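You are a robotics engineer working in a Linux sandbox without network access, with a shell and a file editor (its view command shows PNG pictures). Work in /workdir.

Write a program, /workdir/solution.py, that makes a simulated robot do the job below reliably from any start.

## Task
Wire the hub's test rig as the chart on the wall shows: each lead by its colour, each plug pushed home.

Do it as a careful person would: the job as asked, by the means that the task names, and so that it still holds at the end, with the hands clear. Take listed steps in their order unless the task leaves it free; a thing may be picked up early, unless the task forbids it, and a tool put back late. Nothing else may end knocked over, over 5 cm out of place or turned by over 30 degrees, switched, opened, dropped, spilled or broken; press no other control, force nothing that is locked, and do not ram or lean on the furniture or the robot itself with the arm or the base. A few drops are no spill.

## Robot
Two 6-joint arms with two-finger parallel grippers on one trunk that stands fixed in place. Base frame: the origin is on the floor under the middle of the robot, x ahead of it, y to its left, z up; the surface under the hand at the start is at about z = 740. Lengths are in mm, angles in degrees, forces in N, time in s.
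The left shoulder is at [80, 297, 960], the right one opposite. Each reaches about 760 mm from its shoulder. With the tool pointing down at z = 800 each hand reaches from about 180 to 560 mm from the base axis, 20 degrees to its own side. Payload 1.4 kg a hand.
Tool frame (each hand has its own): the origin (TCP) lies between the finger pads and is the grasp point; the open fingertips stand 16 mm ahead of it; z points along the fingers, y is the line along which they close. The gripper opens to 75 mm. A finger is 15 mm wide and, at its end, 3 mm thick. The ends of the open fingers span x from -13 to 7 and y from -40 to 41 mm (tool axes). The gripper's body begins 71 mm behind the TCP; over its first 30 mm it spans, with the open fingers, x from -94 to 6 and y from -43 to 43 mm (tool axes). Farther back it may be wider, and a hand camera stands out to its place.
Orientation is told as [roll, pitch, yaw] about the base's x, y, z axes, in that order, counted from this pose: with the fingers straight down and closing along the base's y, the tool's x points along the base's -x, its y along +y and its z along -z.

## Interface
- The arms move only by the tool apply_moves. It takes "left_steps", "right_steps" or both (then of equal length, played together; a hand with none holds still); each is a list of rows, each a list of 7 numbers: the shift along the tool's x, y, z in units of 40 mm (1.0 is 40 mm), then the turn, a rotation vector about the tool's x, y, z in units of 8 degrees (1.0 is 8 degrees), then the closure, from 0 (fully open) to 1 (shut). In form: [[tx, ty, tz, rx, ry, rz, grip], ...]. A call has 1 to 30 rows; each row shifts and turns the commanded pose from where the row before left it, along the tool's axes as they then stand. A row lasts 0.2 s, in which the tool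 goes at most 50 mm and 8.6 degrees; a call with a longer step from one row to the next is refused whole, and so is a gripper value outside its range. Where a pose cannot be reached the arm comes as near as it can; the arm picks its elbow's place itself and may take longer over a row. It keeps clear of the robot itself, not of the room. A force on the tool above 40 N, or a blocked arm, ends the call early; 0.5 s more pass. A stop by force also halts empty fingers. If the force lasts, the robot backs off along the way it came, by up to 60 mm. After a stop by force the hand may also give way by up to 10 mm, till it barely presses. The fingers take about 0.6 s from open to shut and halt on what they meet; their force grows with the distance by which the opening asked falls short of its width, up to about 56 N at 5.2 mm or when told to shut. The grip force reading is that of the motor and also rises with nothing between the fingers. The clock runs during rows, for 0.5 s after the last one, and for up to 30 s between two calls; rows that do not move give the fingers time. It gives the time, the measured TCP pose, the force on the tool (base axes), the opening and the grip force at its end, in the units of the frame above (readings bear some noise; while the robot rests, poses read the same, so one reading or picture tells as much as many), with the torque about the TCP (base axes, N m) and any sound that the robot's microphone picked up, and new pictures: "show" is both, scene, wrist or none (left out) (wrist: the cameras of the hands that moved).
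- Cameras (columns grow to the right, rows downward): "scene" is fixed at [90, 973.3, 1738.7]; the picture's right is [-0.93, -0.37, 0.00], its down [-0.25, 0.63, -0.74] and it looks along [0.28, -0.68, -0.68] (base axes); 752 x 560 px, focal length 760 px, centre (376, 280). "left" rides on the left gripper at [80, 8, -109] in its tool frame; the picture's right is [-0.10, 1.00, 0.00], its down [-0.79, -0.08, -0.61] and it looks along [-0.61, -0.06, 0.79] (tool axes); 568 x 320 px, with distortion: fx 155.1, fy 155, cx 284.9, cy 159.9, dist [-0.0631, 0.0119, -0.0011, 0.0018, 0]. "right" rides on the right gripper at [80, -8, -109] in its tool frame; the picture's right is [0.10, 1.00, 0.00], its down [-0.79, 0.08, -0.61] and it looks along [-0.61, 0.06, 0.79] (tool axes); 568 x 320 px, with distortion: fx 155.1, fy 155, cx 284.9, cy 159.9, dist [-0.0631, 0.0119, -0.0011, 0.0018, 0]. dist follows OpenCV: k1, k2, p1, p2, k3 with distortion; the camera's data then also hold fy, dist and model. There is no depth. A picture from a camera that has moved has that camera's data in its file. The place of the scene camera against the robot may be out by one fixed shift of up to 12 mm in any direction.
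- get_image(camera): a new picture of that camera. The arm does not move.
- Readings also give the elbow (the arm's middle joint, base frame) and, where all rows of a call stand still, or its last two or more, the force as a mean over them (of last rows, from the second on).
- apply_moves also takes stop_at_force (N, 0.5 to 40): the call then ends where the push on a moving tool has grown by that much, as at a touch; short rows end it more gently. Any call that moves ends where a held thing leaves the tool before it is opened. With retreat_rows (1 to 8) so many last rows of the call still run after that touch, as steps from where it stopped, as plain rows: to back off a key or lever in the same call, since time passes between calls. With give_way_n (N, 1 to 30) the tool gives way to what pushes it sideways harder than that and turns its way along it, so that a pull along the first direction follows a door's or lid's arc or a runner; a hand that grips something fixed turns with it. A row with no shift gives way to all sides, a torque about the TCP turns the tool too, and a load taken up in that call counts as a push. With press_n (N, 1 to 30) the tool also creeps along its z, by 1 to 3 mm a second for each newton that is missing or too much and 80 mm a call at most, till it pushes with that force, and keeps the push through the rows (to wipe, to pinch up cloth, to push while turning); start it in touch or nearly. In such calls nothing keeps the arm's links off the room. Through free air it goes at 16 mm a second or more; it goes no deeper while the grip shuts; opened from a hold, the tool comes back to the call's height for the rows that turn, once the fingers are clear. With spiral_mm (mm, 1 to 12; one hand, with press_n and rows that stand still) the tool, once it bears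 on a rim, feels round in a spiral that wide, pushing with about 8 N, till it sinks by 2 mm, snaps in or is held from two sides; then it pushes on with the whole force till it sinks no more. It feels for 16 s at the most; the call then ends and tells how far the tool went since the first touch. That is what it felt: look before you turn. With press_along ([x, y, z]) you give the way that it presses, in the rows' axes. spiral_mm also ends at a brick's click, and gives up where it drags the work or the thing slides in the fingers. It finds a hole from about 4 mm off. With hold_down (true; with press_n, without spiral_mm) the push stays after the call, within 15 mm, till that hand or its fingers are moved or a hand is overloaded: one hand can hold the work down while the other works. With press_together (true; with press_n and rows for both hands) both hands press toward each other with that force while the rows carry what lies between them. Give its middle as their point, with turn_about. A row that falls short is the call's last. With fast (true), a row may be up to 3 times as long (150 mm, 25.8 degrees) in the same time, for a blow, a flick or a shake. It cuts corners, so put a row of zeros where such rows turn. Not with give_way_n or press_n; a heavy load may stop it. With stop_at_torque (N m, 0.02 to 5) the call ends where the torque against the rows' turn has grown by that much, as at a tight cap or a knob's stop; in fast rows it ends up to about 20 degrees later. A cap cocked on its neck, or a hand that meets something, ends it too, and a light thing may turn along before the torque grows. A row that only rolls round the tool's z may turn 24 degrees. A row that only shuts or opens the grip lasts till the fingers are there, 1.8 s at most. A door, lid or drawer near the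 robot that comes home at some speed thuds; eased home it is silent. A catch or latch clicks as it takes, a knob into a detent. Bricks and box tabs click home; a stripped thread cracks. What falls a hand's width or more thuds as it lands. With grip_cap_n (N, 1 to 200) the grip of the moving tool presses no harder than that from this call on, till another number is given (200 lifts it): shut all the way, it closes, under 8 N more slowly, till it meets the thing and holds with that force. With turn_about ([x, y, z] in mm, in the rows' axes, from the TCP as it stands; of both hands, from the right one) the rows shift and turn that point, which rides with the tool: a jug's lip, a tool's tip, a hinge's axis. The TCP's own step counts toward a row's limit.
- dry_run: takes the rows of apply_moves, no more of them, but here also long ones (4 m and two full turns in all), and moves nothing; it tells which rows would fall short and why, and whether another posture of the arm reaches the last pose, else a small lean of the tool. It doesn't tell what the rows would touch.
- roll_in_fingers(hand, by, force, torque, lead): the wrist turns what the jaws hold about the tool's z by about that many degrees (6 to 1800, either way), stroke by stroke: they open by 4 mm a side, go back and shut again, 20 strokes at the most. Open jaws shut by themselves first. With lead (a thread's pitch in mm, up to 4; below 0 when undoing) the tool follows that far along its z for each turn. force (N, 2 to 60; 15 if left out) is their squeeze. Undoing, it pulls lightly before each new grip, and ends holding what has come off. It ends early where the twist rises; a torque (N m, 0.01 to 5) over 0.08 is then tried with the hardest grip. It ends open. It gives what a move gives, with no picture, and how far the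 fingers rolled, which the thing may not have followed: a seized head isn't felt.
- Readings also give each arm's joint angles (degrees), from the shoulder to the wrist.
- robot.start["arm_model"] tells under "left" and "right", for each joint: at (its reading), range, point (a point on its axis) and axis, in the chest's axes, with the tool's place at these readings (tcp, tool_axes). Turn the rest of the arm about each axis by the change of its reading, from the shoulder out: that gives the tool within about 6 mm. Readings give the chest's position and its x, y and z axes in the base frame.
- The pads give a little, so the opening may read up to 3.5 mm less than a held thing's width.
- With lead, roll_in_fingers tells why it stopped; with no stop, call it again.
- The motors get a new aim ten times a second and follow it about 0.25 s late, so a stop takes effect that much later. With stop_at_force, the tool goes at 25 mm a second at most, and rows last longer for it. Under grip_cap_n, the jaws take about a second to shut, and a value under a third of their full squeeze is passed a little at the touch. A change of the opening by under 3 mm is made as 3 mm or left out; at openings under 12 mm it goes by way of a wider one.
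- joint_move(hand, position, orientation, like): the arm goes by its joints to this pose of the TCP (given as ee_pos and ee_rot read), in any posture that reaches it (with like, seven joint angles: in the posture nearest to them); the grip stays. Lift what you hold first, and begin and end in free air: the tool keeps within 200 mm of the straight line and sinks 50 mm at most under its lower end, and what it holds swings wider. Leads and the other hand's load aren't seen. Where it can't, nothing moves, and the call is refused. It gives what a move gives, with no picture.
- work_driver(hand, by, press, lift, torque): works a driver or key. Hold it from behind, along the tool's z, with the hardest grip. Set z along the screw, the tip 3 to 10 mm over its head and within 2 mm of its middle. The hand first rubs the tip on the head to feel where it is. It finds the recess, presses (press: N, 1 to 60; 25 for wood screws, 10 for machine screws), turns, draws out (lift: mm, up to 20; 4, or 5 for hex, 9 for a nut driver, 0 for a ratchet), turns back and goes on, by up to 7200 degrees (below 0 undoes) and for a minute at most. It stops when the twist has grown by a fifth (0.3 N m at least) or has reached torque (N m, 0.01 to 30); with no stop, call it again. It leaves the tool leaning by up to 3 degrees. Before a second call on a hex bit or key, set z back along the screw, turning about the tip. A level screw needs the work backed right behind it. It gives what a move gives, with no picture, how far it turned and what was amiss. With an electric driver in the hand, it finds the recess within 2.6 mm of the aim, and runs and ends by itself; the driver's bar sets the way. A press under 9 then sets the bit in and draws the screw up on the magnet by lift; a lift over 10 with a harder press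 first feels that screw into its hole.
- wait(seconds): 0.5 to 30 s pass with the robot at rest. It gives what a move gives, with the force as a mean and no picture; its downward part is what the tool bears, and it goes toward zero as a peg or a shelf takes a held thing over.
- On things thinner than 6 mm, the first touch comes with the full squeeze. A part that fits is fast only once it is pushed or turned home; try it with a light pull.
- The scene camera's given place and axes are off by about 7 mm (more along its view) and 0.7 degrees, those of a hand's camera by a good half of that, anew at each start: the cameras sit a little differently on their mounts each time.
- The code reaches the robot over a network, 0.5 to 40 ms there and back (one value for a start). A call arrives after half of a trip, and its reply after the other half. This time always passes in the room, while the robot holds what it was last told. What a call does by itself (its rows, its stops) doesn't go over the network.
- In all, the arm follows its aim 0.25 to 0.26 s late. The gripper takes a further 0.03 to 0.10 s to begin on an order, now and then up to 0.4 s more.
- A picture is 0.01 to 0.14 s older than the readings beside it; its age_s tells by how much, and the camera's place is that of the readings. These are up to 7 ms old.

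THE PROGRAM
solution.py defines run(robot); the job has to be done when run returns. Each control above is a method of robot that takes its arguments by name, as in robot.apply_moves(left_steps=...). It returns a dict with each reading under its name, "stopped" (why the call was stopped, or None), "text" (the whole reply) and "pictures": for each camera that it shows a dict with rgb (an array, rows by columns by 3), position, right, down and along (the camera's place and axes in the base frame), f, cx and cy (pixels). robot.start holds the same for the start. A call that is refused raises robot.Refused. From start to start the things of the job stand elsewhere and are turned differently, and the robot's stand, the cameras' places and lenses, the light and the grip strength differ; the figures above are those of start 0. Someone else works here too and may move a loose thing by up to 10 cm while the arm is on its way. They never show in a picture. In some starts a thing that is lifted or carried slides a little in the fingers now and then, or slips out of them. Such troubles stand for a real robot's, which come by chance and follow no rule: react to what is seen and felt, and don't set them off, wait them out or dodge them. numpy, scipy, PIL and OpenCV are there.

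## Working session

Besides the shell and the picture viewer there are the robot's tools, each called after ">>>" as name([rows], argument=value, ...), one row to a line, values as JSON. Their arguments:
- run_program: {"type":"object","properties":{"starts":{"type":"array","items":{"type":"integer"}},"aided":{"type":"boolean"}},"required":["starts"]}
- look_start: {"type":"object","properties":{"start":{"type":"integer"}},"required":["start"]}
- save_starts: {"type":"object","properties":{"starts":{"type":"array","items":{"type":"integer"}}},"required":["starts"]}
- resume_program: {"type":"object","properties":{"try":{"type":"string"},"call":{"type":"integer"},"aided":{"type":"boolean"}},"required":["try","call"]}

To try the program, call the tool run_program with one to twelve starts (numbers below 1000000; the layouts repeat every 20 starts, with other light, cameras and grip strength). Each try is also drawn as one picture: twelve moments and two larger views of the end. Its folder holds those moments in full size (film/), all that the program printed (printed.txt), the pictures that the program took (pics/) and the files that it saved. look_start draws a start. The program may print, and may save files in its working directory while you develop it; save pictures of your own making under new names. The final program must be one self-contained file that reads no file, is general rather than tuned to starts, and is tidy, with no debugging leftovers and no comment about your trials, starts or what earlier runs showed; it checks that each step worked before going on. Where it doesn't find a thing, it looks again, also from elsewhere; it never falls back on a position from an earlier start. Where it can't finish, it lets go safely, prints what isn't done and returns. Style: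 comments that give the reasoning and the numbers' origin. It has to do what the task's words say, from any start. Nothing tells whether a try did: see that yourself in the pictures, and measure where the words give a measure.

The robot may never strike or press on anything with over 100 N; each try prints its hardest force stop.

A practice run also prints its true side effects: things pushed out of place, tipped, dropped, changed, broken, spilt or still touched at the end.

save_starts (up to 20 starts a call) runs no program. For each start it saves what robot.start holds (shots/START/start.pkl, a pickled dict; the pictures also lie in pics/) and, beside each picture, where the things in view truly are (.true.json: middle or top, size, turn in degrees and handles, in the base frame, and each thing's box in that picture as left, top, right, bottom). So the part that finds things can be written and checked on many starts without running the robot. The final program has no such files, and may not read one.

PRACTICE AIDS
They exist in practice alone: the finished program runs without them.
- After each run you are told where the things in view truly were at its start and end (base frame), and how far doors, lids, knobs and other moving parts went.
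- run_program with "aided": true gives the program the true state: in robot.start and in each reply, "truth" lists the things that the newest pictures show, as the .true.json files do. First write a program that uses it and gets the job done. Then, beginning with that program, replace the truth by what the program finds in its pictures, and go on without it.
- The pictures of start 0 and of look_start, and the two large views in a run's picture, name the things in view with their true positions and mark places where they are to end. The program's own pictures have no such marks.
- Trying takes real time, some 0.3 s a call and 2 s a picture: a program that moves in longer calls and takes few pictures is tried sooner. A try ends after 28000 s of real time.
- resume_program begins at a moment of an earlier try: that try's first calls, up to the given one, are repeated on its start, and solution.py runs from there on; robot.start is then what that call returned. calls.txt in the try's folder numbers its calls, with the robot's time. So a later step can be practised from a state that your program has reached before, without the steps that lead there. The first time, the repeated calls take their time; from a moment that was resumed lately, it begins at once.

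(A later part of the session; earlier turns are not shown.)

```bash
cd /workdir && sed -n 1,520p solution.py
```

```text
"""Wires the hub's test rig as the chart on the wall shows.

1. The hand cameras find the rig by the print on its front. Every later picture
   of that print corrects the arm's readings, which are off by several degrees.
2. The chart is read: which two sockets each colour joins.
3. Lead by lead, a plug is found on a map of the bench, taken by its body,
   brought before its socket, felt into it and pushed until its catch snaps.
   Plugs that lie badly, or where a cord is going to hang, are moved first.
4. All sockets are looked at, and every plug is pushed once more. Whatever has
   come out in the meantime is put in again.
"""
import copy
import itertools
from collections import Counter

import cv2
import numpy as np
from PIL import Image, ImageDraw, ImageFont
from scipy.optimize import least_squares, linear_sum_assignment
from scipy.spatial.transform import Rotation

# ------------------------------------------------------------------ geometry
# Poses are 4 x 4 matrices, lengths are mm and angles degrees. The "rig frame"
# has its origin in the middle of the first socket, x into the boxes' common
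# front, y to the left and z up.

FINGERS_DOWN = np.diag([-1.0, 1.0, -1.0])


def pose(rotation=None, position=(0, 0, 0)):
    T = np.eye(4)
    T[:3, :3] = np.eye(3) if rotation is None else rotation
    T[:3, 3] = position
    return T


def turn(vector):
    """Rotation matrix of a rotation vector in degrees."""
    return cv2.Rodrigues(np.radians(np.asarray(vector, float)))[0]


def turn_of(rotation):
    return Rotation.from_matrix(rotation[:3, :3]).as_rotvec(degrees=True)


def nudge(x):
    """The pose that shifts by x[:3] and turns by the rotation vector x[3:6]."""
    return pose(turn(x[3:6]), x[:3])


def nudge_of(T):
    return np.r_[T[:3, 3], turn_of(T)]


def shift(x=0.0, y=0.0, z=0.0):
    return pose(position=(x, y, z))


def inverse(T):
    return pose(T[:3, :3].T, -T[:3, :3].T @ T[:3, 3])


def carry(T, points):
    return np.asarray(points, float) @ T[:3, :3].T + T[:3, 3]


def euler(roll=0.0, pitch=0.0, yaw=0.0):
    return Rotation.from_euler("xyz", [roll, pitch, yaw], degrees=True).as_matrix()


def leaning(position, lean, yaw=0.0):
    """Tool pose with the fingers pointing down and `lean` degrees forward."""
    return pose(euler(0, -lean, yaw) @ FINGERS_DOWN, position)


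def heading(T):
    """Which way a pose's x axis points, seen from above."""
    return np.degrees(np.arctan2(T[1, 0], T[0, 0]))


def blur(image, sigma):
    return cv2.GaussianBlur(image, (0, 0), sigma)


def grid(*axes):
    return np.array(list(itertools.product(*axes)), float)


class View:
    """A picture together with its lens and the pose T of its camera."""

    def __init__(self, picture):
        self.rgb = picture["rgb"].astype(np.float32)
        self.grey = self.rgb @ np.float32([0.4, 0.45, 0.15])
        self.focal = np.array([picture["f"], picture.get("fy", picture["f"])], float)
        self.centre = np.array([picture["cx"], picture["cy"]], float)
        self.dist = np.array(picture.get("dist", np.zeros(5)), float)
        axes = np.array([picture[k] for k in ("right", "down", "along")], float).T
        self.told = pose(Rotation.from_matrix(axes).as_matrix(), picture["position"])
        self.T = self.told

    def project(self, points, T=None):
        """Pixels of points; those behind or far beside the lens land far outside."""
        T = self.T if T is None else T
        q = (np.asarray(points, float) - T[:3, 3]) @ T[:3, :3]
        depth = np.maximum(q[..., 2], 1e-3)
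        x, y = np.clip(q[..., 0] / depth, -4, 4), np.clip(q[..., 1] / depth, -4, 4)
        k1, k2, p1, p2, k3 = self.dist
        r2 = x * x + y * y
        k = 1 + r2 * (k1 + r2 * (k2 + r2 * k3))
        u = x * k + 2 * p1 * x * y + p2 * (r2 + 2 * x * x)
        v = y * k + 2 * p2 * x * y + p1 * (r2 + 2 * y * y)
        return np.stack([u, v], -1) * self.focal + self.centre

    def rays(self, pixels):
        matrix = np.array([[self.focal[0], 0, self.centre[0]], [0, self.focal[1], self.centre[1]], [0, 0, 1]])
        flat = cv2.undistortPoints(np.asarray(pixels, float).reshape(-1, 1, 2), matrix, self.dist)[:, 0]
        return np.c_[flat, np.ones(len(flat))] @ self.T[:3, :3].T

    def inside(self, pixels, margin=2):
        size = np.array(self.grey.shape[::-1])
        return np.all((pixels > margin) & (pixels < size - 1 - margin), axis=-1)

    @staticmethod
    def sample(image, pixels):
        pixels = pixels.astype(np.float32)
        return cv2.remap(image, pixels[..., 0], pixels[..., 1], cv2.INTER_LINEAR, borderMode=cv2.BORDER_REPLICATE)


# ------------------------------------------------------------------- the rig
# The rig's make: five boxes screwed to one plate, their fronts flush and all
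# sockets in one row. The numbers were measured from close pictures (good to
# 0.2 mm); "s" is the distance to the right of the first socket, so y = -s.

BENCH_HEIGHT = 740.0   # over the floor, as the robot's description gives it
BENCH = -47.4   # the bench top lies this far under the row of sockets

SOCKETS = {     # name: (s, the kind of plug that it takes)
    "network LAN": (0, "network"), "computer LAN": (60, "network"),
    "computer 12 V": (96, "round"), "computer USB": (132, "wide"),
    "supply 12 V": (196, "round"), "supply 5 V": (236, "round"),
    "hub 5 V": (302, "round"), "hub HOST": (332, "narrow"),
    "hub 1": (362, "wide"), "hub 2": (392, "wide"), "hub 3": (422, "wide"), "hub 4": (452, "wide"),
    "tester A": (533, "narrow"), "tester B": (569, "narrow"),
    "tester C": (605, "narrow"), "tester D": (641, "narrow"),
}
MOUTHS = {"network": (13.2, 9.4), "round": (6.2, 6.2), "wide": (13.0, 5.4), "narrow": (9.2, 3.4)}
FRONTS = [      # left, right, bottom, top, grey of the paint, grey of the print
    (-22, 24, -43, 38, 180, 35), (41, 152, -43, 49, 46, 200), (172, 260, -43, 78, 85, 205),
    (283.5, 470, -15, 39, 118, 35), (503, 669, -43, 79, 60, 205),
]
DISPLAYS = [(180.2, 254.0, 34.1, 57.9), (520.0, 653.5, 34.1, 57.9)]
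LABELS = [      # text, middle (s, z), width, height
    ("NETWORK", 0.23, 31.46, 39.6, 5.7), ("LAN", 0.58, 17.61, 23.8, 8.6),
    ("TEST COMPUTER", 96.87, 41.47, 97.4, 8.4), ("LAN", 60.37, 17.63, 23.9, 8.7),
    ("12 V", 96.34, 17.84, 25.1, 8.7), ("USB", 131.98, 17.78, 24.3, 8.8),
    ("POWER SUPPLY", 217.45, 71.51, 78.0, 7.1), ("12 V", 196.28, 17.69, 25.1, 8.7),
    ("5 V", 236.11, 17.61, 23.3, 11.0), ("DESK HUB", 376.93, 31.52, 67.0, 9.3),
    ("5 V", 302.0, 17.64, 23.4, 10.9), ("HOST", 332.1, 17.64, 25.2, 6.5),
    ("1", 360.79, 17.6, 5.3, 10.9), ("2", 391.49, 17.71, 7.9, 10.9),
    ("3", 421.54, 17.67, 7.7, 10.9), ("4", 451.59, 17.53, 9.1, 11.1),
    ("LOAD TESTER", 586.41, 71.49, 90.3, 9.5), ("A", 532.5, 17.42, 10.9, 11.2),
    ("B", 568.62, 17.67, 9.6, 10.9), ("C", 604.49, 17.71, 10.0, 11.0), ("D", 640.58, 17.66, 9.6, 10.8),
]
HUB = (15, -377, 20)   # the middle of what shows of the hub from above and before it
STRIP = (-70.0, 720.0, -60.0, 120.0)   # the part of the front plane that is looked at


def draw_front():
    """The rig's front as a grey drawing, 4 pixels to the mm."""
    image = np.full((int(4 * (STRIP[3] - STRIP[2])), int(4 * (STRIP[1] - STRIP[0]))), 120, np.float32)
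    s = STRIP[0] + (np.arange(image.shape[1]) + 0.5) / 4
    z = STRIP[3] - (np.arange(image.shape[0]) + 0.5) / 4

    def paint(cover, grey):
        image[:] += np.clip(cover, 0, 1) * (grey - image)

    def box(left, right, bottom, top):
        across = np.clip(4 * np.minimum(s - left, right - s) + 0.5, 0, 1)
        return np.outer(np.clip(4 * np.minimum(z - bottom, top - z) + 0.5, 0, 1), across)

    for *edges, grey, _ in FRONTS:
        paint(box(*edges), grey)
    for left, right, bottom, top in DISPLAYS:
        paint(box(left - 1, right + 1, bottom - 1, top + 1), 35)
        paint(box(left, right, bottom, top), 133)
    for at, kind in SOCKETS.values():
        for rim, grey in ((0.9, 105), (0, 35)):
            w, h = np.array(MOUTHS[kind]) / 2 + rim
            disc = 4 * (w - np.hypot(s - at, z[:, None])) + 0.5
            paint(disc if kind == "round" else box(at - w, at + w, -h, h), grey)
    font = ImageFont.load_default(100)
    for text, at, level, width, height in LABELS:
        sheet = Image.new("L", (1100, 160))
        ImageDraw.Draw(sheet).text((20, 10), text, 255, font, stroke_width=3)
        word = np.asarray(sheet.crop(sheet.getbbox()), np.float32) / 255
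        u = ((s - at) / width + 0.5) * word.shape[1] + 9.5
        v = ((level - z) / height + 0.5) * word.shape[0] + 9.5
        cover = View.sample(blur(np.pad(word, 10), 2), np.stack(np.meshgrid(u, v), -1))
        paint(cover, next(f[5] for f in FRONTS if f[0] < at < f[1]))
    return image


def landmarks():
    """Small patches of the front (left, right, bottom, top) that fix a camera well."""
    patches = []
    for _, at, level, width, height in LABELS:
        pieces = max(1, round(width / 30))
        cuts = at + np.linspace(-1, 1, pieces + 1) * (width / 2 + (4 if width < 12 else 1.5))
        patches += [(a, b, level - height / 2 - 2, level + height / 2 + 2) for a, b in zip(cuts, cuts[1:])]
    for left, right, bottom, top in DISPLAYS:
        patches += [(left - 4, left + 12, bottom - 4, top + 4), (right - 12, right + 4, bottom - 4, top + 4)]
    return patches


class RigFinder:
    """Finds where a camera is from the print on the rig's front.

    The picture is redrawn as the front would look from straight ahead if the
    camera's guessed pose were right. Where patches of the drawing turn up in
    it tells how the pose has to be corrected; this is done from coarse to fine.
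    """

    def __init__(self):
        self.drawing = draw_front()
        self.scaled = {}
        self.fine = landmarks()
        self.coarse = [(-22, 24, -10, 38), (41, 152, -10, 49), (172, 260, -10, 78), (283, 365, -15, 39),
                       (345, 410, -15, 39), (385, 470, -15, 39), (503, 590, -10, 79), (582, 669, -10, 79)]

    def _scale(self, mm):
        if mm not in self.scaled:
            s = np.arange(STRIP[0], STRIP[1], mm)
            z = np.arange(STRIP[3], STRIP[2], -mm)
            S, Z = np.meshgrid(s, z)
            pixels = np.stack([4 * (S - STRIP[0]) - 0.5, 4 * (STRIP[3] - Z) - 0.5], -1)
            self.scaled[mm] = np.stack([0 * S, -S, Z], -1), View.sample(blur(self.drawing, 4 * mm), pixels)
        return self.scaled[mm]

    def matches(self, view, patches, mm, reach, least):
        """For each patch that is found: its place on the rig, its pixel and its likeness."""
        plane, drawing = self._scale(mm)
        pixels = view.project(plane)
        seen = view.inside(pixels)
        strip = view.sample(view.grey, pixels)
        places, found, likeness = [], [], []
        pad = int(reach / mm)
        for left, right, bottom, top in patches:
            u0, u1 = int((left - STRIP[0]) / mm), int((right - STRIP[0]) / mm) + 2
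            v0, v1 = int((STRIP[3] - top) / mm), int((STRIP[3] - bottom) / mm) + 2
            a, b = max(u0 - pad, 0), max(v0 - pad, 0)
            if not seen[b:v1 + pad, a:u1 + pad].any():
                continue
            score = cv2.matchTemplate(strip[b:v1 + pad, a:u1 + pad], drawing[v0:v1, u0:u1], cv2.TM_CCOEFF_NORMED)
            _, best, _, (i, j) = cv2.minMaxLoc(score)
            if best < least or not (0 < i < score.shape[1] - 1 and 0 < j < score.shape[0] - 1):
                continue
            if not seen[b + j:b + j + v1 - v0, a + i:a + i + u1 - u0].all():
                continue
            across, down = peak(score[j, i - 1:i + 2]), peak(score[j - 1:j + 2, i])
            middle = plane[(v0 + v1) // 2, (u0 + u1) // 2]
            places.append(middle)
            found.append(middle - mm * np.array([0, a + i + across - u0, b + j + down - v0]))
            likeness.append(best)
        return np.reshape(places, (-1, 3)), view.project(np.reshape(found, (-1, 3))), np.array(likeness)

    def locate(self, view, doubt):
        """Correct view.T, whose error (a nudge) has the covariance `doubt`.

        Returns the information matrix of what was seen, or None, with view.T
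        left as it was, if too few landmarks agree.
        """
        guess = view.T
        whiten = np.linalg.inv(np.linalg.cholesky(doubt))
        # Each stage: patches, mm to the pixel, how far to search (mm), least likeness, a match's error in pixels.
        stages = [(self.fine, 1.0, 8, 0.6, 1.0), (self.fine, 0.6, 3, 0.7, 0.2)]
        if np.trace(doubt[:3, :3]) > 6 ** 2:
            stages = [(self.coarse, 2.0, 50, 0.5, 3.0), (self.coarse, 2.0, 20, 0.5, 2.0)] + stages[:1] + stages
        for patches, mm, reach, least, noise in stages:
            places, pixels, _ = self.matches(view, patches, mm, reach, least)
            if len(places) < 2:
                view.T = guess
                return None
            start = view.T

            def misfit(x):
                error = (view.project(places, start @ nudge(x)) - pixels) / noise
                error /= (1 + (error ** 2).sum(1, keepdims=True) / 4) ** 0.35   # lets wrong matches count little
                return np.r_[error.ravel(), whiten @ nudge_of(inverse(guess) @ start @ nudge(x))]

            fit = least_squares(misfit, np.zeros(6), x_scale=[1, 1, 1, 0.2, 0.2, 0.2], method="lm")
            view.T = start @ nudge(fit.x)
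        agree = np.linalg.norm(view.project(places) - pixels, axis=1) < 0.5
        view.landmarks = int(agree.sum())
        if agree.sum() < 6 or agree.mean() < 0.6:
            view.T = guess
            return None
        seen = fit.jac[:-6][np.repeat(agree, 2)]
        return seen.T @ seen

    def mouth_likeness(self, view, socket):
        """How well a picture shows this socket's empty mouth (1 at best), or None where it is out of sight."""
        s, kind = SOCKETS[socket]
        plane, drawing = self._scale(0.6)
        w, h = np.array(MOUTHS[kind]) / 2 + 3.5
        u0, u1 = int((s - w - STRIP[0]) / 0.6), int((s + w - STRIP[0]) / 0.6) + 2
        v0, v1 = int((STRIP[3] - h) / 0.6), int((STRIP[3] + h) / 0.6) + 2
        pixels = view.project(plane[v0 - 1:v1 + 1, u0 - 1:u1 + 1])
        if not view.inside(pixels).all() or view.sample(hand_mask(view), pixels).max() > 0.1:
            return None
        return cv2.matchTemplate(view.sample(view.grey, pixels), drawing[v0:v1, u0:u1], cv2.TM_CCOEFF_NORMED).max()

    def discover(self, view):
        """Find view.T for a camera that faces the rig from some 300 mm. Returns whether it was found.

        The hub, the one large yellow thing with that print, gives the first guess.
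        """
        hue, colour, light = cv2.split(cv2.cvtColor(blur(view.rgb, 1).astype(np.uint8), cv2.COLOR_RGB2HSV))
        yellow = (hue > 14) & (hue < 34) & (colour > 120) & (light > 50)
        _, _, stats, middles = cv2.connectedComponentsWithStats(yellow.astype(np.uint8))
        for blob in 1 + np.argsort(-stats[1:, cv2.CC_STAT_AREA])[:4]:
            view.T = view.told
            ray = view.rays(middles[blob])[0]
            for distance in (300, 250, 360, 420) if ray[0] > 0.3 else ():
                view.T = pose(view.told[:3, :3], np.array(HUB) - ray * distance / ray[0])
                if self.locate(view, np.diag([40, 40, 40, 5, 5, 5]) ** 2) is not None and view.landmarks >= 9:
                    return True
        return False


def peak(three):
    """Where a parabola through three neighbouring values peaks."""
    return 0.5 * (three[0] - three[2]) / min(three[0] - 2 * three[1] + three[2], -1e-9)


# ------------------------------------------------------------------ the chart
# It hangs on the wall behind the rig and draws the five boxes with a stub under
# each socket, in the colour of the lead that belongs there. Its measures and inks
# come from pictures in which the rig fixes the camera.

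WALL = 155.0   # behind the fronts
STUBS = np.array([39.5, 93, 125, 157, 214, 249, 308, 335, 361.5, 388, 415, 441.5, 513.5, 545.5, 577.5, 609.5])   # s
STUB_LEVEL = 275.0
# Each lead's ink, as the logarithm of its red, green and blue over the paper's. The leads are done in this
# order: those with a wide span lie close to the rig, which leaves the most room for those that wait behind.
LEADS = {"red": (-0.17, -1.09, -1.15), "green": (-1.06, -0.35, -0.84), "purple": (-0.51, -0.89, -0.18),
         "blue": (-1.12, -0.64, -0.05), "orange": (0.01, -0.48, -1.12), "grey": (-0.38, -0.34, -0.27),
         "white": (0.09, 0.10, 0.12), "black": (-1.35, -1.34, -1.30)}


def read_chart(view):
    """Each lead's two sockets, the left one first, or None where the picture leaves a doubt."""
    image = np.log(blur(view.rgb, 0.8) + 4)

    def inks_at(s, z):
        return view.sample(image, view.project(np.stack(np.broadcast_arrays(WALL, -s, z), -1)))

    paper = np.percentile(inks_at(np.arange(20, 630, 3.0), np.arange(180, 250, 3.0)[:, None]), 70, axis=(0, 1))
    # The camera's pose is good to some 10 mm here, so the row of stubs is tried with its ends and its level shifted.
    left, right, up = grid(range(-20, 21, 2), range(-20, 21, 2), range(-15, 16, 3)).T[..., None]
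    inks = inks_at(STUBS + left + (right - left) * (STUBS - STUBS[0]) / np.ptp(STUBS), STUB_LEVEL + up) - paper
    misfits = np.linalg.norm(inks[:, :, None] - np.array(list(LEADS.values())), axis=3)
    # The right one of these rows shows each ink twice.
    best = min(misfits, key=lambda misfit: np.tile(misfit, 2)[linear_sum_assignment(np.tile(misfit, 2))].sum())
    chart = {colour: tuple(name for name, ink in zip(SOCKETS, best.argmin(1)) if ink == k)
             for k, colour in enumerate(LEADS)}
    makes = (["network", "network"], ["round", "round"], ["narrow", "wide"])
    fitting = all(sorted(SOCKETS[name][1] for name in pair) in makes for pair in chart.values())
    return chart if fitting and best.min(1).max() < 0.45 else None   # two inks lie 0.57 apart or more

# ------------------------------------------------------------------ the arms

JOINTS = [0, 1, 3, 4, 5, 6]   # of the seven angles that are told, the third is a dummy

# A finger's cross sections in the tool frame, measured from its outline in the
# hand cameras: z, x of its far edge, x of its near edge, thickness at each.
FINGER = [(16, -7.2, 6.2, 2.5, 3.1), (-13, -27.3, 7.6, 4.0, 7.4), (-35, -40.1, 7.6, 8.0, 16.5),
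          (-71, -94.0, 7.6, 10.0, 30.0)]


def finger_pieces(gap, sections=3):
    """Both fingers as convex pieces of eight corners each."""
    pieces = []
    for side in (1, -1):
        rings = [[(far, side * (gap / 2 + 0.7), z), (near, side * (gap / 2 + 0.7), z),
                  (near, side * (gap / 2 + thick), z), (far, side * (gap / 2 + thin), z)]
                 for z, far, near, thin, thick in FINGER[:sections]]
        pieces += [np.array(a + b) for a, b in zip(rings, rings[1:])]
    return pieces


def finger_outline(view, gap, mount):
    """Points on the fingers' outline (tool frame) and its outward direction in the picture."""
    points, outward = [], []
    for piece in finger_pieces(gap):
        pixels = view.project(piece, mount)
        hull = cv2.convexHull(pixels.astype(np.float32), returnPoints=False)[:, 0]
        for a, b in zip(hull, np.roll(hull, -1)):
            if piece[a, 2] != piece[b, 2] or piece[a, 2] == FINGER[0][0]:   # no cut between two pieces
                along = pixels[b] - pixels[a]
                count = max(1, int(np.linalg.norm(along) / 3))
                points += [piece[a] + (piece[b] - piece[a]) * (k + 0.5) / count for k in range(count)]
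                outward += [np.array([along[1], -along[0]]) / np.linalg.norm(along)] * count
    return np.array(points), np.array(outward)


class Chain:
    """An arm's kinematics as the motors see it, in the base frame."""

    def __init__(self, start, side):
        model = start["arm_model"][side]
        chest = pose(np.array(start["chest axes"], float).T, start["chest position"])
        self.zero = np.array(model["at"])[JOINTS]
        self.limits = np.array(model["range"])[JOINTS]
        self.points = carry(chest, np.array(model["point"])[JOINTS])
        axes = np.array(model["axis"])[JOINTS] @ chest[:3, :3].T
        self.axes = axes / np.linalg.norm(axes, axis=1, keepdims=True)
        self.tool = chest @ pose(Rotation.from_matrix(np.array(model["tool_axes"]).T).as_matrix(), model["tcp"])

    def links(self, q):
        """The tool's pose, each joint's axis and a point on that."""
        T, axes, points = np.eye(4), [], []
        for axis, point, angle in zip(self.axes, self.points, q - self.zero):
            axes.append(T[:3, :3] @ axis)
            points.append(carry(T, point))
            R = turn(axis * angle)
            T = T @ pose(R, point - R @ point)
        return T @ self.tool, np.array(axes), np.array(points)

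    def forward(self, q):
        """The tool's pose, and its Jacobian in mm and degrees for each degree."""
        T, axes, points = self.links(q)
        return T, np.vstack([np.radians(np.cross(axes, T[:3, 3] - points)).T, axes.T])

    def solve(self, goal, q):
        """Joint angles near q that put the tool at goal, or None."""
        q = np.array(q, float)
        for _ in range(40):
            T, J = self.forward(q)
            error = np.r_[goal[:3, 3] - T[:3, 3], turn_of(goal[:3, :3] @ T[:3, :3].T)]
            if np.abs(error).max() < 0.01:
                return q
            step = np.linalg.lstsq(J, error, rcond=None)[0]
            q += step / max(1, np.abs(step).max() / 15)
        return None


class Arm:
    """One arm with its hand camera. Poses going in and out are true poses in the rig frame.

    The motors' readings are off by some degrees, so a Kalman filter keeps
    estimating 18 numbers from each picture of the rig: the joints' offsets,
    the camera's seat on the hand and the rig's place before the robot.
    """

    # How far a joint's command must lead it before it moves (measured on slow sweeps).
    LAG = np.array([0.3, 0.85, 0.45, 0.7, 0.4, 0.4])
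    # The joints are springs: 80 and, in the wrist, 10 N m to the radian (from force readings against their lag).
    STIFFNESS = np.array([80e3, 80e3, 80e3, 10e3, 10e3, 10e3])
    WRIST_PITCH = np.eye(6)[3]

    def __init__(self, robot, side, finder, rig):
        self.robot, self.side, self.finder = robot, side, finder
        self.chain = Chain(robot.start, side)
        self.reading = robot.start
        self.command = self.told()
        self.opening = 75.0
        self.heard = ""
        self.rows = []
        self.bound_for = self.angles()
        self.seat = inverse(self.told()) @ View(robot.start["pictures"][side]).told
        self.rig = rig
        self.state = np.zeros(18)
        # The errors to expect: degrees at the six joints, then mm and degrees of the camera's seat and of the rig.
        self.doubt = np.diag(np.r_[1, 1, 1, 3, 1, 4, 4, 4, 4, 0.4, 0.4, 0.4, 15, 15, 8, 0.3, 0.3, 1] ** 2)
        self.last_look = self.angles()

    # --- where the hand is

    def told(self):
        return pose(euler(*self.reading[self.side + "_ee_rot"]) @ FINGERS_DOWN, self.reading[self.side + "_ee_pos"])

    def angles(self):
        """The motors' angles; the pose is told more finely than they are."""
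        coarse = np.array(self.reading[self.side + "_joint angles"])[JOINTS]
        fine = self.chain.solve(self.told(), coarse)
        return coarse if fine is None else fine

    def tool(self, q=None, state=None):
        q = self.angles() if q is None else q
        state = self.state if state is None else state
        return inverse(self.rig @ nudge(state[12:])) @ self.chain.forward(q + state[:6])[0]

    def mount(self, state=None):
        return self.seat @ nudge((self.state if state is None else state)[6:12])

    def rig_pose(self):
        return self.rig @ nudge(self.state[12:])

    def angles_for(self, goal, near=None):
        near = self.chain.zero * [0, 1, 1, 1, 1, 0] if near is None else near
        q = self.chain.solve(self.rig_pose() @ goal, near + self.state[:6])
        return None if q is None else q - self.state[:6]

    def reaches(self, *goals):
        """Whether the arm takes all these poses with room to spare in its joints, to its stand and to the boxes."""
        for goal in goals:
            # By dry_run, the stand bars the camera within 190 mm, and the fingers within 230 or, leaning back, 180.
            places = carry(self.rig_pose() @ goal, [self.seat[:3, 3], (0, 0, 0)])
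            if np.any((places[:, 0] < (203, 195 if goal[0, 2] < -0.2 else 240)) & (places[:, 2] < 880)):
                return False
            q = self.angles_for(goal)
            if q is None or np.any(q < self.chain.limits[:, 0] + [5, 5, 30, 5, 5, 5]):   # nor with a straight elbow
                return False
            if np.any(q > self.chain.limits[:, 1] - 5):
                return False
            _, axes, points = self.chain.links(q + self.state[:6])
            x, _, z = carry(inverse(self.rig_pose()), points[4] - 75 * axes[4])   # the motor that juts from the wrist
            if x > -20 and z < 104:   # it is 25 mm in radius, and the tallest boxes reach to 79
                return False
```

```bash
cd /workdir && sed -n 521,1010p solution.py
```

```text
        return True

    def rates(self, q, point):
        """How a point of the tool moves with each joint, in mm to the degree."""
        here = carry(self.tool(q), point)
        return np.transpose([(carry(self.tool(q + 0.01 * e), point) - here) / 0.01 for e in np.eye(6)])

    def lead(self, q, point, force):
        """How far each joint's command must lead it to press with this force at a point of the tool."""
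        return np.degrees(np.degrees(self.rates(q, point).T @ np.array(force, float)) / self.STIFFNESS)

    def gap(self):
        return self.reading[self.side + "_opening"]

    def force(self):
        return np.array(self.reading.get(self.side + "_mean force", self.reading[self.side + "_wrist_force"]))

    def look(self):
        """End the moves, take a picture and learn from it. Its `fixed` tells whether the rig was seen."""
        self.go()
        view = View(self.robot.get_image(camera=self.side)["pictures"][self.side])
        q = self.angles()
        # Play and sag in the joints change with every move, the more the longer it is.
        wander = 0.1 + 0.008 * np.minimum(np.abs(q - self.last_look), 30)
        self.doubt[:6, :6] += np.diag(wander ** 2)
        self.last_look = q
        for _ in range(2):
            guess = self.tool(q) @ self.mount()
            H = np.transpose([nudge_of(inverse(guess) @ self.tool(q, x) @ self.mount(x)) / 0.01
                              for x in self.state + 0.01 * np.eye(18)])
            expected = H @ self.doubt @ H.T
            view.T = guess
            information = self.finder.locate(view, expected)
            view.fixed = information is not None
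            if not view.fixed:
                break
            correction = nudge_of(inverse(guess) @ view.T)
            linear = np.abs(correction[3:]).max() < 1   # a longer step has to be taken again from where it ends
            self.learn(H, correction, information if linear else np.zeros((6, 6)))
            if linear:
                break
        view.tool = view.T @ inverse(self.mount())
        view.gap = self.gap()
        return view

    def learn(self, H, correction, information):
        """Kalman update: a fit with this information has moved H @ state by `correction`."""
        expected = H @ self.doubt @ H.T
        gain = self.doubt @ H.T @ np.linalg.inv(expected)
        self.state = self.state + gain @ correction
        doubt = self.doubt - gain @ (expected - np.linalg.inv(np.linalg.inv(expected) + information)) @ gain.T
        self.doubt = (doubt + doubt.T) / 2

    def find_fingers(self, groups):
        """Learn the camera's seat from the fingers' outline. Each group holds views with one opening.

        The fingers are darker than nearly all that passes behind them, so the
        brightest value of each pixel leaves them alone on a light ground.
        """
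        view = groups[0][0]
        images = [blur(np.max([v.grey for v in group], 0), 0.7) for group in groups]
        gaps = [group[0].gap for group in groups]
        H = np.eye(18)[6:12]
        whiten = np.linalg.inv(np.linalg.cholesky(H @ self.doubt @ H.T))
        start = self.mount()

        def contrast(offset):
            total = 0.0
            for image, (points, outward) in zip(images, outlines):
                pixels = view.project(points, start @ nudge(offset))[None]
                total += (view.sample(image, pixels + 1.5 * outward) - view.sample(image, pixels - 1.5 * outward)).sum()
            return total

        outlines = [finger_outline(view, gap, start) for gap in gaps]
        span = np.arange(-12.0, 12.1, 1.5)   # three times the error that the robot's description gives
        x = max(grid(span, span, (-7, 0, 7), [0], [0], [0]), key=contrast)
        for reach in (4, 3, 2, 2):
            steps = np.arange(-reach, reach + 0.01, 0.25)
            edges = []
            for image, gap in zip(images, gaps):
                points, outward = finger_outline(view, gap, start @ nudge(x))
                pixels = view.project(points, start @ nudge(x))
                profile = view.sample(image, pixels[:, None] + outward[:, None] * steps[:, None])
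                rise = np.gradient(cv2.GaussianBlur(profile, (9, 1), 2), axis=1)
                edges.append((points, outward, pixels + outward * steps[rise.argmax(1), None]))
            points, outward, pixels = (np.concatenate(part) for part in zip(*edges))

            def misfit(x):
                return np.r_[((view.project(points, start @ nudge(x)) - pixels) * outward).sum(1) / 0.5, whiten @ x]

            fit = least_squares(misfit, x, loss="soft_l1")
            x = fit.x
        if np.median(np.abs(fit.fun[:-6])) > 1:
            return False
        self.learn(H, x, fit.jac[:-6].T @ fit.jac[:-6])
        return True

    # --- moving: rows are gathered, and played by go() or look()

    def send(self, posture, step=45.0):
        """Add rows, of at most `step` mm and 8 degrees, that take the motors' command to this posture."""
        goal = self.chain.forward(posture)[0]
        way, spin = goal[:3, 3] - self.command[:3, 3], turn_of(inverse(self.command) @ goal)
        count = int(max(1, np.ceil(np.linalg.norm(way) / step), np.ceil(np.linalg.norm(spin) / 8)))
        for k in range(count):
            axes = self.command[:3, :3] @ turn(spin * k / count)
            self.rows.append([*(axes.T @ way / count / 40), *(spin / count / 8), 1 - self.opening / 75])
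        self.command = goal

    def pause(self, rows=1):
        self.rows += [[0.0] * 6 + [1 - self.opening / 75]] * rows

    def grip(self, opening):
        self.opening = opening
        self.pause(2)

    def move(self, *goals, step=45.0, lag=LAG):
        """Go through these poses, leading each joint by its lag."""
        for goal in goals:
            q, aim = self.bound_for, self.angles_for(goal)
            if aim is None:
                continue
            aim = np.clip(aim, *(self.chain.limits + [4, -4]).T)
            if abs(aim[5] - q[5]) > 90:   # the shorter way round might run into the wrist's stop
                halfway = pose(self.tool((q + aim) / 2)[:3, :3], (self.tool(q)[:3, 3] + goal[:3, 3]) / 2)
                between = self.angles_for(halfway, (q + aim) / 2)
                self.send((q + aim) / 2 if between is None else between, step)
            self.send(aim + lag * np.clip((aim - q) / 0.3, -1, 1), step)
            self.bound_for = aim

    def travel(self, goal, height=32.0, step=45.0):
        """Go to a pose by way of a height that clears the plugs and their cords, unless it is close at hand."""
        ends = (self.tool(self.bound_for), goal)
        if np.abs(nudge_of(inverse(ends[0]) @ goal)).max() > 13:
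            self.move(*[shift(z=height - T[2, 3]) @ T for T in ends if T[2, 3] < height - 8], step=step)
        self.move(goal, step=step)

    def go(self, **options):
        """Play the rows. Returns whether all of them ran."""
        rows, self.rows = np.array(self.rows).tolist(), []
        whole = True
        while rows and whole:
            self.reading = self.robot.apply_moves(**{self.side + "_steps": rows[:30]}, **options)
            self.heard += self.reading.get("heard", "")
            rows = rows[30:]
            whole = not self.reading["stopped"] and "out of reach" not in self.reading["text"]
        if not whole:
            self.regain()
        self.bound_for = self.angles()
        return whole

    def regain(self):
        """After a halt the commanded pose is unknown; a joint move to where the tool stands sets it anew."""
        self.command = self.told()
        try:
            self.reading = self.robot.joint_move(hand=self.side, position=self.reading[self.side + "_ee_pos"],
                                                 orientation=self.reading[self.side + "_ee_rot"],
                                                 like=self.reading[self.side + "_joint angles"])
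        except self.robot.Refused as refusal:
            print("The %s arm goes on from its measured pose: %s" % (self.side, refusal))

    def commanded(self):
        q = self.chain.solve(self.command, self.angles())
        return self.angles() if q is None else q

    def held_back(self):
        """Whether something keeps the tool from its command; by itself it stays under 12 mm from it sideways."""
        return np.linalg.norm((self.command - self.told())[:2, 3]) > 22

    def strain(self):
        """How far the command leads the wrist's joints beyond their friction, as it must against a taut cord."""
        lead = self.commanded() - self.angles()
        return (lead - np.clip(lead, -self.LAG, self.LAG)) * [0, 0, 0, 1, 1, 1]


# ----------------------------------------------------------------- the plugs
# A plug's frame has its origin in the middle of the shoulder where the metal
# tip leaves the body, x towards the tip and z up as the plug lies.


class Plug:
    """One make of plug, as measured in the pictures and with the fingers.

    Body and tip are (length, width, height), and the cone that takes the cord is
    (length, widest, narrowest). `reads` is the opening of a full grip on the body.
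    """

    def __init__(self, body, tip, cone, reads, round_=False):
        self.body, self.tip, self.cone, self.reads, self.round = body, tip, cone, reads, round_
        length, wide, narrow = cone
        self.parts = [prism(0, tip[0], tip[1:], tip[1:], round_),
                      prism(-body[0], 0, body[1:], body[1:], round_),
                      prism(-body[0] - length, -body[0], (narrow, narrow), (wide, wide), True)]

    def on_side(self, reads):
        return Plug(*[(length, height, width) for length, width, height in (self.body, self.tip)], self.cone, reads)


def prism(back, front, back_size, front_size, round_):
    """The faces of a box or cone along x, as quadrilaterals with their outward normals."""
    if round_:
        angles = np.arange(10) * np.pi / 5
        ring = 0.51 * np.c_[np.cos(angles), np.sin(angles)]
    else:
        ring = 0.5 * np.array([(1, 1), (-1, 1), (-1, -1), (1, -1)])
    n = len(ring)
    a, b = np.c_[np.full(n, back), ring * back_size], np.c_[np.full(n, front), ring * front_size]
    faces = [(a[k], a[(k + 1) % n], b[(k + 1) % n], b[k]) for k in range(n)]
    for k in range(n // 2 - 1):
        corners = [k, k + 1, n - 2 - k, n - 1 - k]
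        faces += [b[corners], a[corners[::-1]]]
    faces = np.array(faces)
    normals = np.cross(faces[:, 2] - faces[:, 0], faces[:, 3] - faces[:, 1])
    return faces, normals / np.linalg.norm(normals, axis=1, keepdims=True)


PLUGS = {
    "wide": Plug((25.5, 15.6, 7.6), (7.7, 12, 4.5), (12, 7.5, 4.2), 14.75),
    "narrow": Plug((25.5, 12.2, 6.3), (4.8, 8.3, 2.6), (12, 6.3, 4.2), 11.25),
    "round": Plug((25.7, 9.6, 9.6), (8, 4.6, 4.6), (12, 7.5, 4.2), 8.65, True),
    "network": Plug((25.5, 13.7, 11.8), (10.4, 12.4, 7.2), (12, 7.5, 4.2), 12.85),
}
ON_SIDE = {kind: PLUGS[kind].on_side(reads) for kind, reads in (("wide", 7.55), ("narrow", 5.85), ("network", 11.05))}


def edge_ramps(corners, pixels):
    """For polygons (..., corner, 2), clockwise on the screen: how much of each pixel lies within each edge."""
    along = np.roll(corners, -1, axis=-2) - corners
    inward = np.stack([along[..., 1], -along[..., 0]], -1) / (np.linalg.norm(along, axis=-1, keepdims=True) + 1e-9)
    depth = inward.astype(np.float32) @ pixels.T - (inward * corners).sum(-1, keepdims=True).astype(np.float32)
    return np.clip(depth + 0.5, 0, 1)


class Patch:
    """The part of a picture round a plug, and how well a pose of the plug explains it.

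    The plug is drawn as layers whose colours are left free (so light and
    reflections need not be known); the best colours follow by least squares.
    """

    def __init__(self, view, plug, T, margin=6):
        self.view = view
        outline = view.project(carry(T, np.concatenate([faces.reshape(-1, 3) for faces, _ in plug.parts])))
        self.low = np.maximum(np.floor(outline.min(0)).astype(int) - margin, 0)
        high = np.minimum(np.ceil(outline.max(0)).astype(int) + margin + 1, view.grey.shape[::-1])
        self.usable = bool(np.all(high - self.low > 2 * margin) and np.all(high - self.low < 200))
        if not self.usable:
            return
        self.shape = tuple((high - self.low)[::-1])
        self.pixels = np.stack(np.meshgrid(*map(np.arange, self.shape[::-1])), -1).reshape(-1, 2).astype(np.float32)
        self.image = blur(view.rgb[self.low[1]:high[1], self.low[0]:high[0]], 0.5).reshape(-1, 3)
        self.fingers = np.zeros(len(self.pixels), np.float32)
        for piece in finger_pieces(view.gap, 4):
            hull = cv2.convexHull(view.project(carry(view.tool, piece)).astype(np.float32), clockwise=True)[:, 0]
            self.fingers = np.maximum(self.fingers, edge_ramps(hull - self.low, self.pixels).min(0))
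        cover = 1 - self.layers(plug, T)[:, :, -1]
        distance = cv2.distanceTransform((cover < 0.5).astype(np.uint8), cv2.DIST_L2, 3).ravel()
        hidden = cv2.dilate(self.fingers.reshape(self.shape), np.ones((3, 3))).ravel()
        self.used = np.flatnonzero((distance <= margin) & (hidden < 0.5))
        self.usable = len(self.used) > 100
        self.weight = np.ones(len(self.used), np.float32)
        self.place = (self.pixels[self.used] - self.pixels[self.used].mean(0)) / 20 if self.usable else None

    def layers(self, plug, T):
        """Cover and shading of tip, body and cone, and what is left of the background."""
        eye = carry(inverse(T), self.view.T[:3, 3])
        free = np.ones(len(self.pixels), np.float32)
        drawn = np.zeros((3, 4, len(self.pixels)), np.float32)
        order = (0, 1, 2) if eye[0] > 0 else (2, 1, 0) if eye[0] < -plug.body[0] else (1, 0, 2)
        for k in order:
            faces, normals = plug.parts[k]
            facing = ((eye - faces[:, 0]) * normals).sum(1) > 0
            ramps = edge_ramps(self.view.project(carry(T, faces[facing])) - self.low, self.pixels)
            cover = np.maximum(ramps[:, 0] + ramps[:, 2] - 1, 0) * np.maximum(ramps[:, 1] + ramps[:, 3] - 1, 0)
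            drawn[k] = np.c_[np.ones(facing.sum()), normals[facing]].T.astype(np.float32) @ cover * free
            free = np.maximum(free - drawn[k, 0], 0)
        stack = np.vstack([drawn[0, [0, 2]], drawn[1], drawn[2, [0, 2, 3]], free])
        return blur(np.ascontiguousarray(stack.T).reshape(*self.shape, -1), 0.85)

    def basis(self, plug, T):
        layers = self.layers(plug, T)
        free = layers[:, :, -1]
        shade = [(free * blur(1 - free, sigma)).ravel()[self.used] for sigma in (2.0, 4.5)]   # its shadow
        layers = layers.reshape(len(self.pixels), -1)[self.used]
        return np.c_[layers, layers[:, -1:] * self.place, np.transpose(shade)]

    def explain(self, plug, T):
        """Fit the colours for this pose and weigh the pixels anew. Returns the weighted error."""
        basis, image = self.basis(plug, T), self.image[self.used]
        for _ in range(2):
            weighted = basis * self.weight[:, None]
            self.solver = np.linalg.inv(weighted.T @ weighted + 0.03 * np.eye(basis.shape[1])) @ weighted.T
            self.colours = self.solver @ (image * self.weight[:, None])
            error = image - basis @ self.colours
            # Hue is far steadier than brightness, so each mix of the colours counts by its own scatter.
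            felt = error * self.weight[:, None]
            self.scatter = felt.T @ felt / (self.weight ** 2).sum() + np.eye(3)
            self.whiten = np.linalg.inv(np.linalg.cholesky(4 * self.scatter)).T.astype(np.float32)
            self.weight = 1 / np.sqrt(1 + ((error @ self.whiten) ** 2).sum(1) / 3)
        self.weighted, self.model = weighted, basis @ self.colours
        return (error * self.weight[:, None] @ self.whiten).ravel()

    def change(self, plug, T):
        """How the drawing changes with another pose, beyond what other colours could do."""
        delta = (self.basis(plug, T) @ self.colours - self.model) * self.weight[:, None]
        return ((delta - self.weighted @ (self.solver @ delta)) @ self.whiten).ravel()


def fit_plug(views, plug, T, belief, rounds=8):
    """The pose near T that explains the views best, and its covariance; belief(T) adds whitened misfits."""
    steps = np.diag([0.2, 0.2, 0.2, 0.5, 0.5, 0.5])
    for k in range(rounds):
        if k % 3 == 0:
            patches = [p for p in (Patch(view, plug, T, 8 if k == 0 else 6) for view in views) if p.usable]
        misfit = np.concatenate([p.explain(plug, T) / 2 for p in patches] + [-belief(T)])
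        J = np.transpose([np.concatenate([p.change(plug, T @ nudge(d)) / 2 for p in patches]
                                         + [belief(T @ nudge(d)) - belief(T)]) / d.sum() for d in steps])
        doubt = np.linalg.inv(J.T @ J)
        step = doubt @ J.T @ misfit
        T = T @ nudge(1.3 * step)
        if np.abs(step / steps.diagonal()).max() < 0.1:
            break
    return T, doubt, patches


def near(guess, sigmas):
    return lambda T: nudge_of(inverse(guess) @ T) / np.array(sigmas, float)


def lying_at(plug, x, y, yaw):
    return pose(euler(yaw=yaw), (x, y, BENCH + plug.body[2] / 2))


def unexplained(patches):
    return np.mean([np.linalg.slogdet(p.scatter)[1] for p in patches] or [99])


def fit_lying(views, plug, place):
    """How much of the views a plug leaves unexplained that lies flat near this place, and its best place."""
    start = lying_at(plug, *place)
    T, _, patches = fit_plug(views, plug, start, near(start, (10, 10, 0.1, 0.3, 0.3, 10)), 12)
    return unexplained(patches), place_of(T)


def fit_free(views, plug, place):
    """A plug's pose when it need not lie flat: its place, how far its middle is raised, its roll and its pitch."""
    start = lying_at(plug, *place)
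    T = fit_plug(views, plug, start, near(start, (10, 10, 8, 0.3 if plug.round else 25, 15, 10)), 12)[0]
    half = plug.body[0] / 2
    x, y, z = carry(T, [-half, 0, 0])
    return behind(np.array([x, y, heading(T)]), -half), z - start[2, 3], *turn_of(inverse(start) @ T)[:2]


def levered(plug, mouth, pitch, yaw):
    """The pose of a seated plug that has been turned about the middle of its tip."""
    return mouth @ shift(plug.tip[0] / 2) @ pose(euler(0, pitch, yaw)) @ shift(-plug.tip[0] / 2)


def fit_seated(view, plug, mouth):
    """The pitch and yaw of a seated plug, which a tug on its cord can lever by 30 degrees.

    Straight ones are seen within 10 and 5 degrees, so less counts as none.
    """
    fits = []
    for pitch, yaw, out in ((0, 0, 0), (-22, -18, 2), (-22, 0, 2), (-22, 18, 2)):
        start = levered(plug, mouth, pitch, yaw) @ shift(-out)
        seen, _, patches = fit_plug([view], plug, start, near(start, (2, 1.2, 0.7, 2, 8, 12)), 10)
        x, y, z = carry(inverse(mouth) @ seen, [-20, 0, 0]) - [plug.tip[0] / 2, 0, 0]
        fits.append((unexplained(patches) + 0.1 * out, *np.degrees(np.arctan([-z / x, y / x]))))
    _, pitch, yaw = min(fits)
    return pitch * (pitch < -14), yaw * (abs(yaw) > 5)

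# ------------------------------------------------- finding plugs on the bench

MAP_X, MAP_Y = np.arange(-4.0, -300, -1), np.arange(50.0, -745, -1)   # the bench as a map, 1 mm to the pixel


def hand_mask(view):
    """Which pixels the hand hides: the fingers, and all beyond them up to the gripper's body."""
    mask = np.zeros(view.grey.shape, np.uint8)
    body = np.array([(x, y, z) for x in (-94, 8) for y in (-52, 52) for z in (-69, -90)], float)
    for piece in finger_pieces(view.gap, 4) + [body]:
        cv2.fillConvexPoly(mask, cv2.convexHull(view.project(carry(view.tool, piece)).astype(np.int32)), 1)
    return cv2.dilate(mask, np.ones((7, 7))).astype(np.float32)


def from_above(view):
    """A picture laid on the map, as the logarithm of each colour over the bench's own, and a weight for each pixel.

    Dividing by the bench takes out the light, the camera's colour cast and soft shadows.
    """
    X, Y = np.meshgrid(MAP_X, MAP_Y, indexing="ij")
    pixels = view.project(np.stack([X, Y, np.full_like(X, BENCH + 5)], -1))
    down, across = np.gradient(pixels, axis=0), np.gradient(pixels, axis=1)
    sharpness = np.abs(down[..., 0] * across[..., 1] - down[..., 1] * across[..., 0])
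    seen = view.inside(pixels, 3) & (view.sample(hand_mask(view), pixels) < 0.1) & (sharpness > 0.05)
    if seen.sum() < 2000:
        return np.zeros((*X.shape, 3), np.float32), np.zeros(X.shape, np.float32)
    image = np.log(view.sample(view.rgb, pixels) + 4)
    small, bench = image[::3, ::3], np.median(image[seen], 0)
    for shade, tint in ((0.5, 0.08), (0.2, 0.05), (0.1, 0.04)):
        off = small - bench
        plain = (seen[::3, ::3] & (np.abs(off.mean(2)) < shade) & (off.std(2) < tint)).astype(np.float32)[..., None]
        bench = (blur(small * plain, 5) + 0.01 * bench) / (blur(plain, 5)[..., None] + 0.01)
    edge = np.minimum(cv2.distanceTransform(seen.astype(np.uint8), cv2.DIST_L2, 3) / 15, 1)
    return image - cv2.resize(bench, X.shape[::-1]), (edge ** 2 * np.minimum(sharpness, 1.5) ** 3).astype(np.float32)


# The leads' colours as the map shows them (means over plug bodies).
COLOURS = {"orange": (0.21, -0.38, -1.27), "green": (-0.88, -0.08, -0.68), "red": (0.14, -1.0, -1.12),
           "purple": (-0.22, -0.70, 0.03), "blue": (-1.03, -0.44, 0.17)}


def ramp(value, none, full):
    return np.clip((value - none) / (full - none), 0, 1)


def colour_share(image, spread, colour):
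    """For each pixel of a map, how much of it (0 to 1) a lead of this colour covers.

    `spread` is how far the three colours lay apart in the pictures. A cord
    that only one of them shows there fades in the map, but stays clear in that.
    """
    image = blur(image, 0.8)
    light, blueness = image.mean(2), image[..., 2] - image[..., 0]
    if colour in COLOURS:
        tint, wanted = (np.exp(c) / np.exp(c).mean(-1, keepdims=True) - 1 for c in (image, np.array(COLOURS[colour])))
        along = tint @ wanted / np.linalg.norm(wanted)
        likeness = along / (np.linalg.norm(tint, axis=2) + 1e-6)
        return ramp(along / np.linalg.norm(wanted), 0.15, 0.75) * ramp(likeness, 0.94, 0.975)
    neutral = ramp(image.std(2), 0.13, 0.07)
    if colour == "black":
        return ramp(light, -0.45, -1.0) * neutral
    if colour == "white":   # brighter and a little warmer than the bench
        return ramp(light, -0.1, 0.15) * ramp(blueness, -0.01, -0.035) * neutral
    # Grey is as bright as the bench, and only 4 % bluer. So are the bench's edge and the rig's plate.
    neutral = cv2.erode(ramp(spread, 0.075, 0.05), np.ones((5, 5))) * (MAP_Y < 15) * (MAP_X[:, None] < -16)
    return ramp(blur(blueness, 1), 0.008, 0.032) * ramp(light, -0.9, -0.6) * neutral


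# A "place" is how a thing lies on the bench: x, y and heading.

def place_of(T):
    return np.array([T[0, 3], T[1, 3], heading(T)])


def behind(place, distance):
    angle = np.radians(place[2])
    return place - distance * np.array([np.cos(angle), np.sin(angle), 0])


def on_map(places, points):
    """For each place, the map's pixels of these points (x, y) of the thing."""
    x, y, angle = np.reshape(places, (-1, 3)).T[..., None]
    sin, cos = np.sin(np.radians(angle)), np.cos(np.radians(angle))
    along, across = np.transpose(points)
    return np.stack([MAP_Y[0] - y - sin * along - cos * across, MAP_X[0] - x - cos * along + sin * across], -1)


def mean_at(image, places, points):
    return View.sample(image, on_map(places, points)).mean(1)


def outline_score(share, plug, places):
    """How plug-like (1 at best) the map is at each place: coloured on body and cone, plain all round them."""
    length, half = plug.body[0], plug.body[1] / 2
    front, rear = np.linspace(-2, -length / 2, 4), np.linspace(-length / 2, 2 - length, 4)
    across, cone = np.linspace(-1, 1, 5), -length - np.arange(2, 18, 3)
    groups = [(grid(front, across * (half - 1.5)), True, 1.5), (grid(rear, across * (half - 1.5)), True, 1.5),
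              (grid(cone, [-1, 1]), True, 1.5), (grid([4, 7, 10, 13], across * half), False, 1.5)]   # the metal tip
    for side in (1, -1):
        groups += [(grid(np.r_[front, rear], side * (half + np.array([4, 6]))), False, 0.7),
                   (grid(cone[1:4] - 1, side * np.array([6.5, 8])), False, 0.5)]
    wrong = sum(weight * np.abs(coloured - mean_at(share, places, points)) for points, coloured, weight in groups)
    return 1 - wrong / 3


def spot_plugs(share, kinds):
    """Plug-like places on a map of one colour, best first, as (score, place)."""
    thick = blur(share, 4) * (MAP_X[:, None] > MAP_X[-25])
    peaks = np.argwhere((thick > 0.5) & (thick == cv2.dilate(thick, np.ones((9, 9)))))
    coarse = grid(np.arange(-10, 11, 2.5), np.arange(-10, 11, 2.5), np.arange(-180, 180, 10))
    coarse[:, :2] += 12.5 * np.c_[np.cos(np.radians(coarse[:, 2])), np.sin(np.radians(coarse[:, 2]))]
    fine = grid(*[np.linspace(-1, 1, 7)] * 3) * [2, 2, 7]
    spots = []
    for i, j in sorted(peaks, key=lambda p: -thick[p[0], p[1]])[:30]:
        for kind in kinds:
            best = np.array([MAP_X[i], MAP_Y[j], 0])
            for offsets in (coarse, fine, fine / 2):
                scores = outline_score(share, PLUGS[kind], best + offsets)
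```

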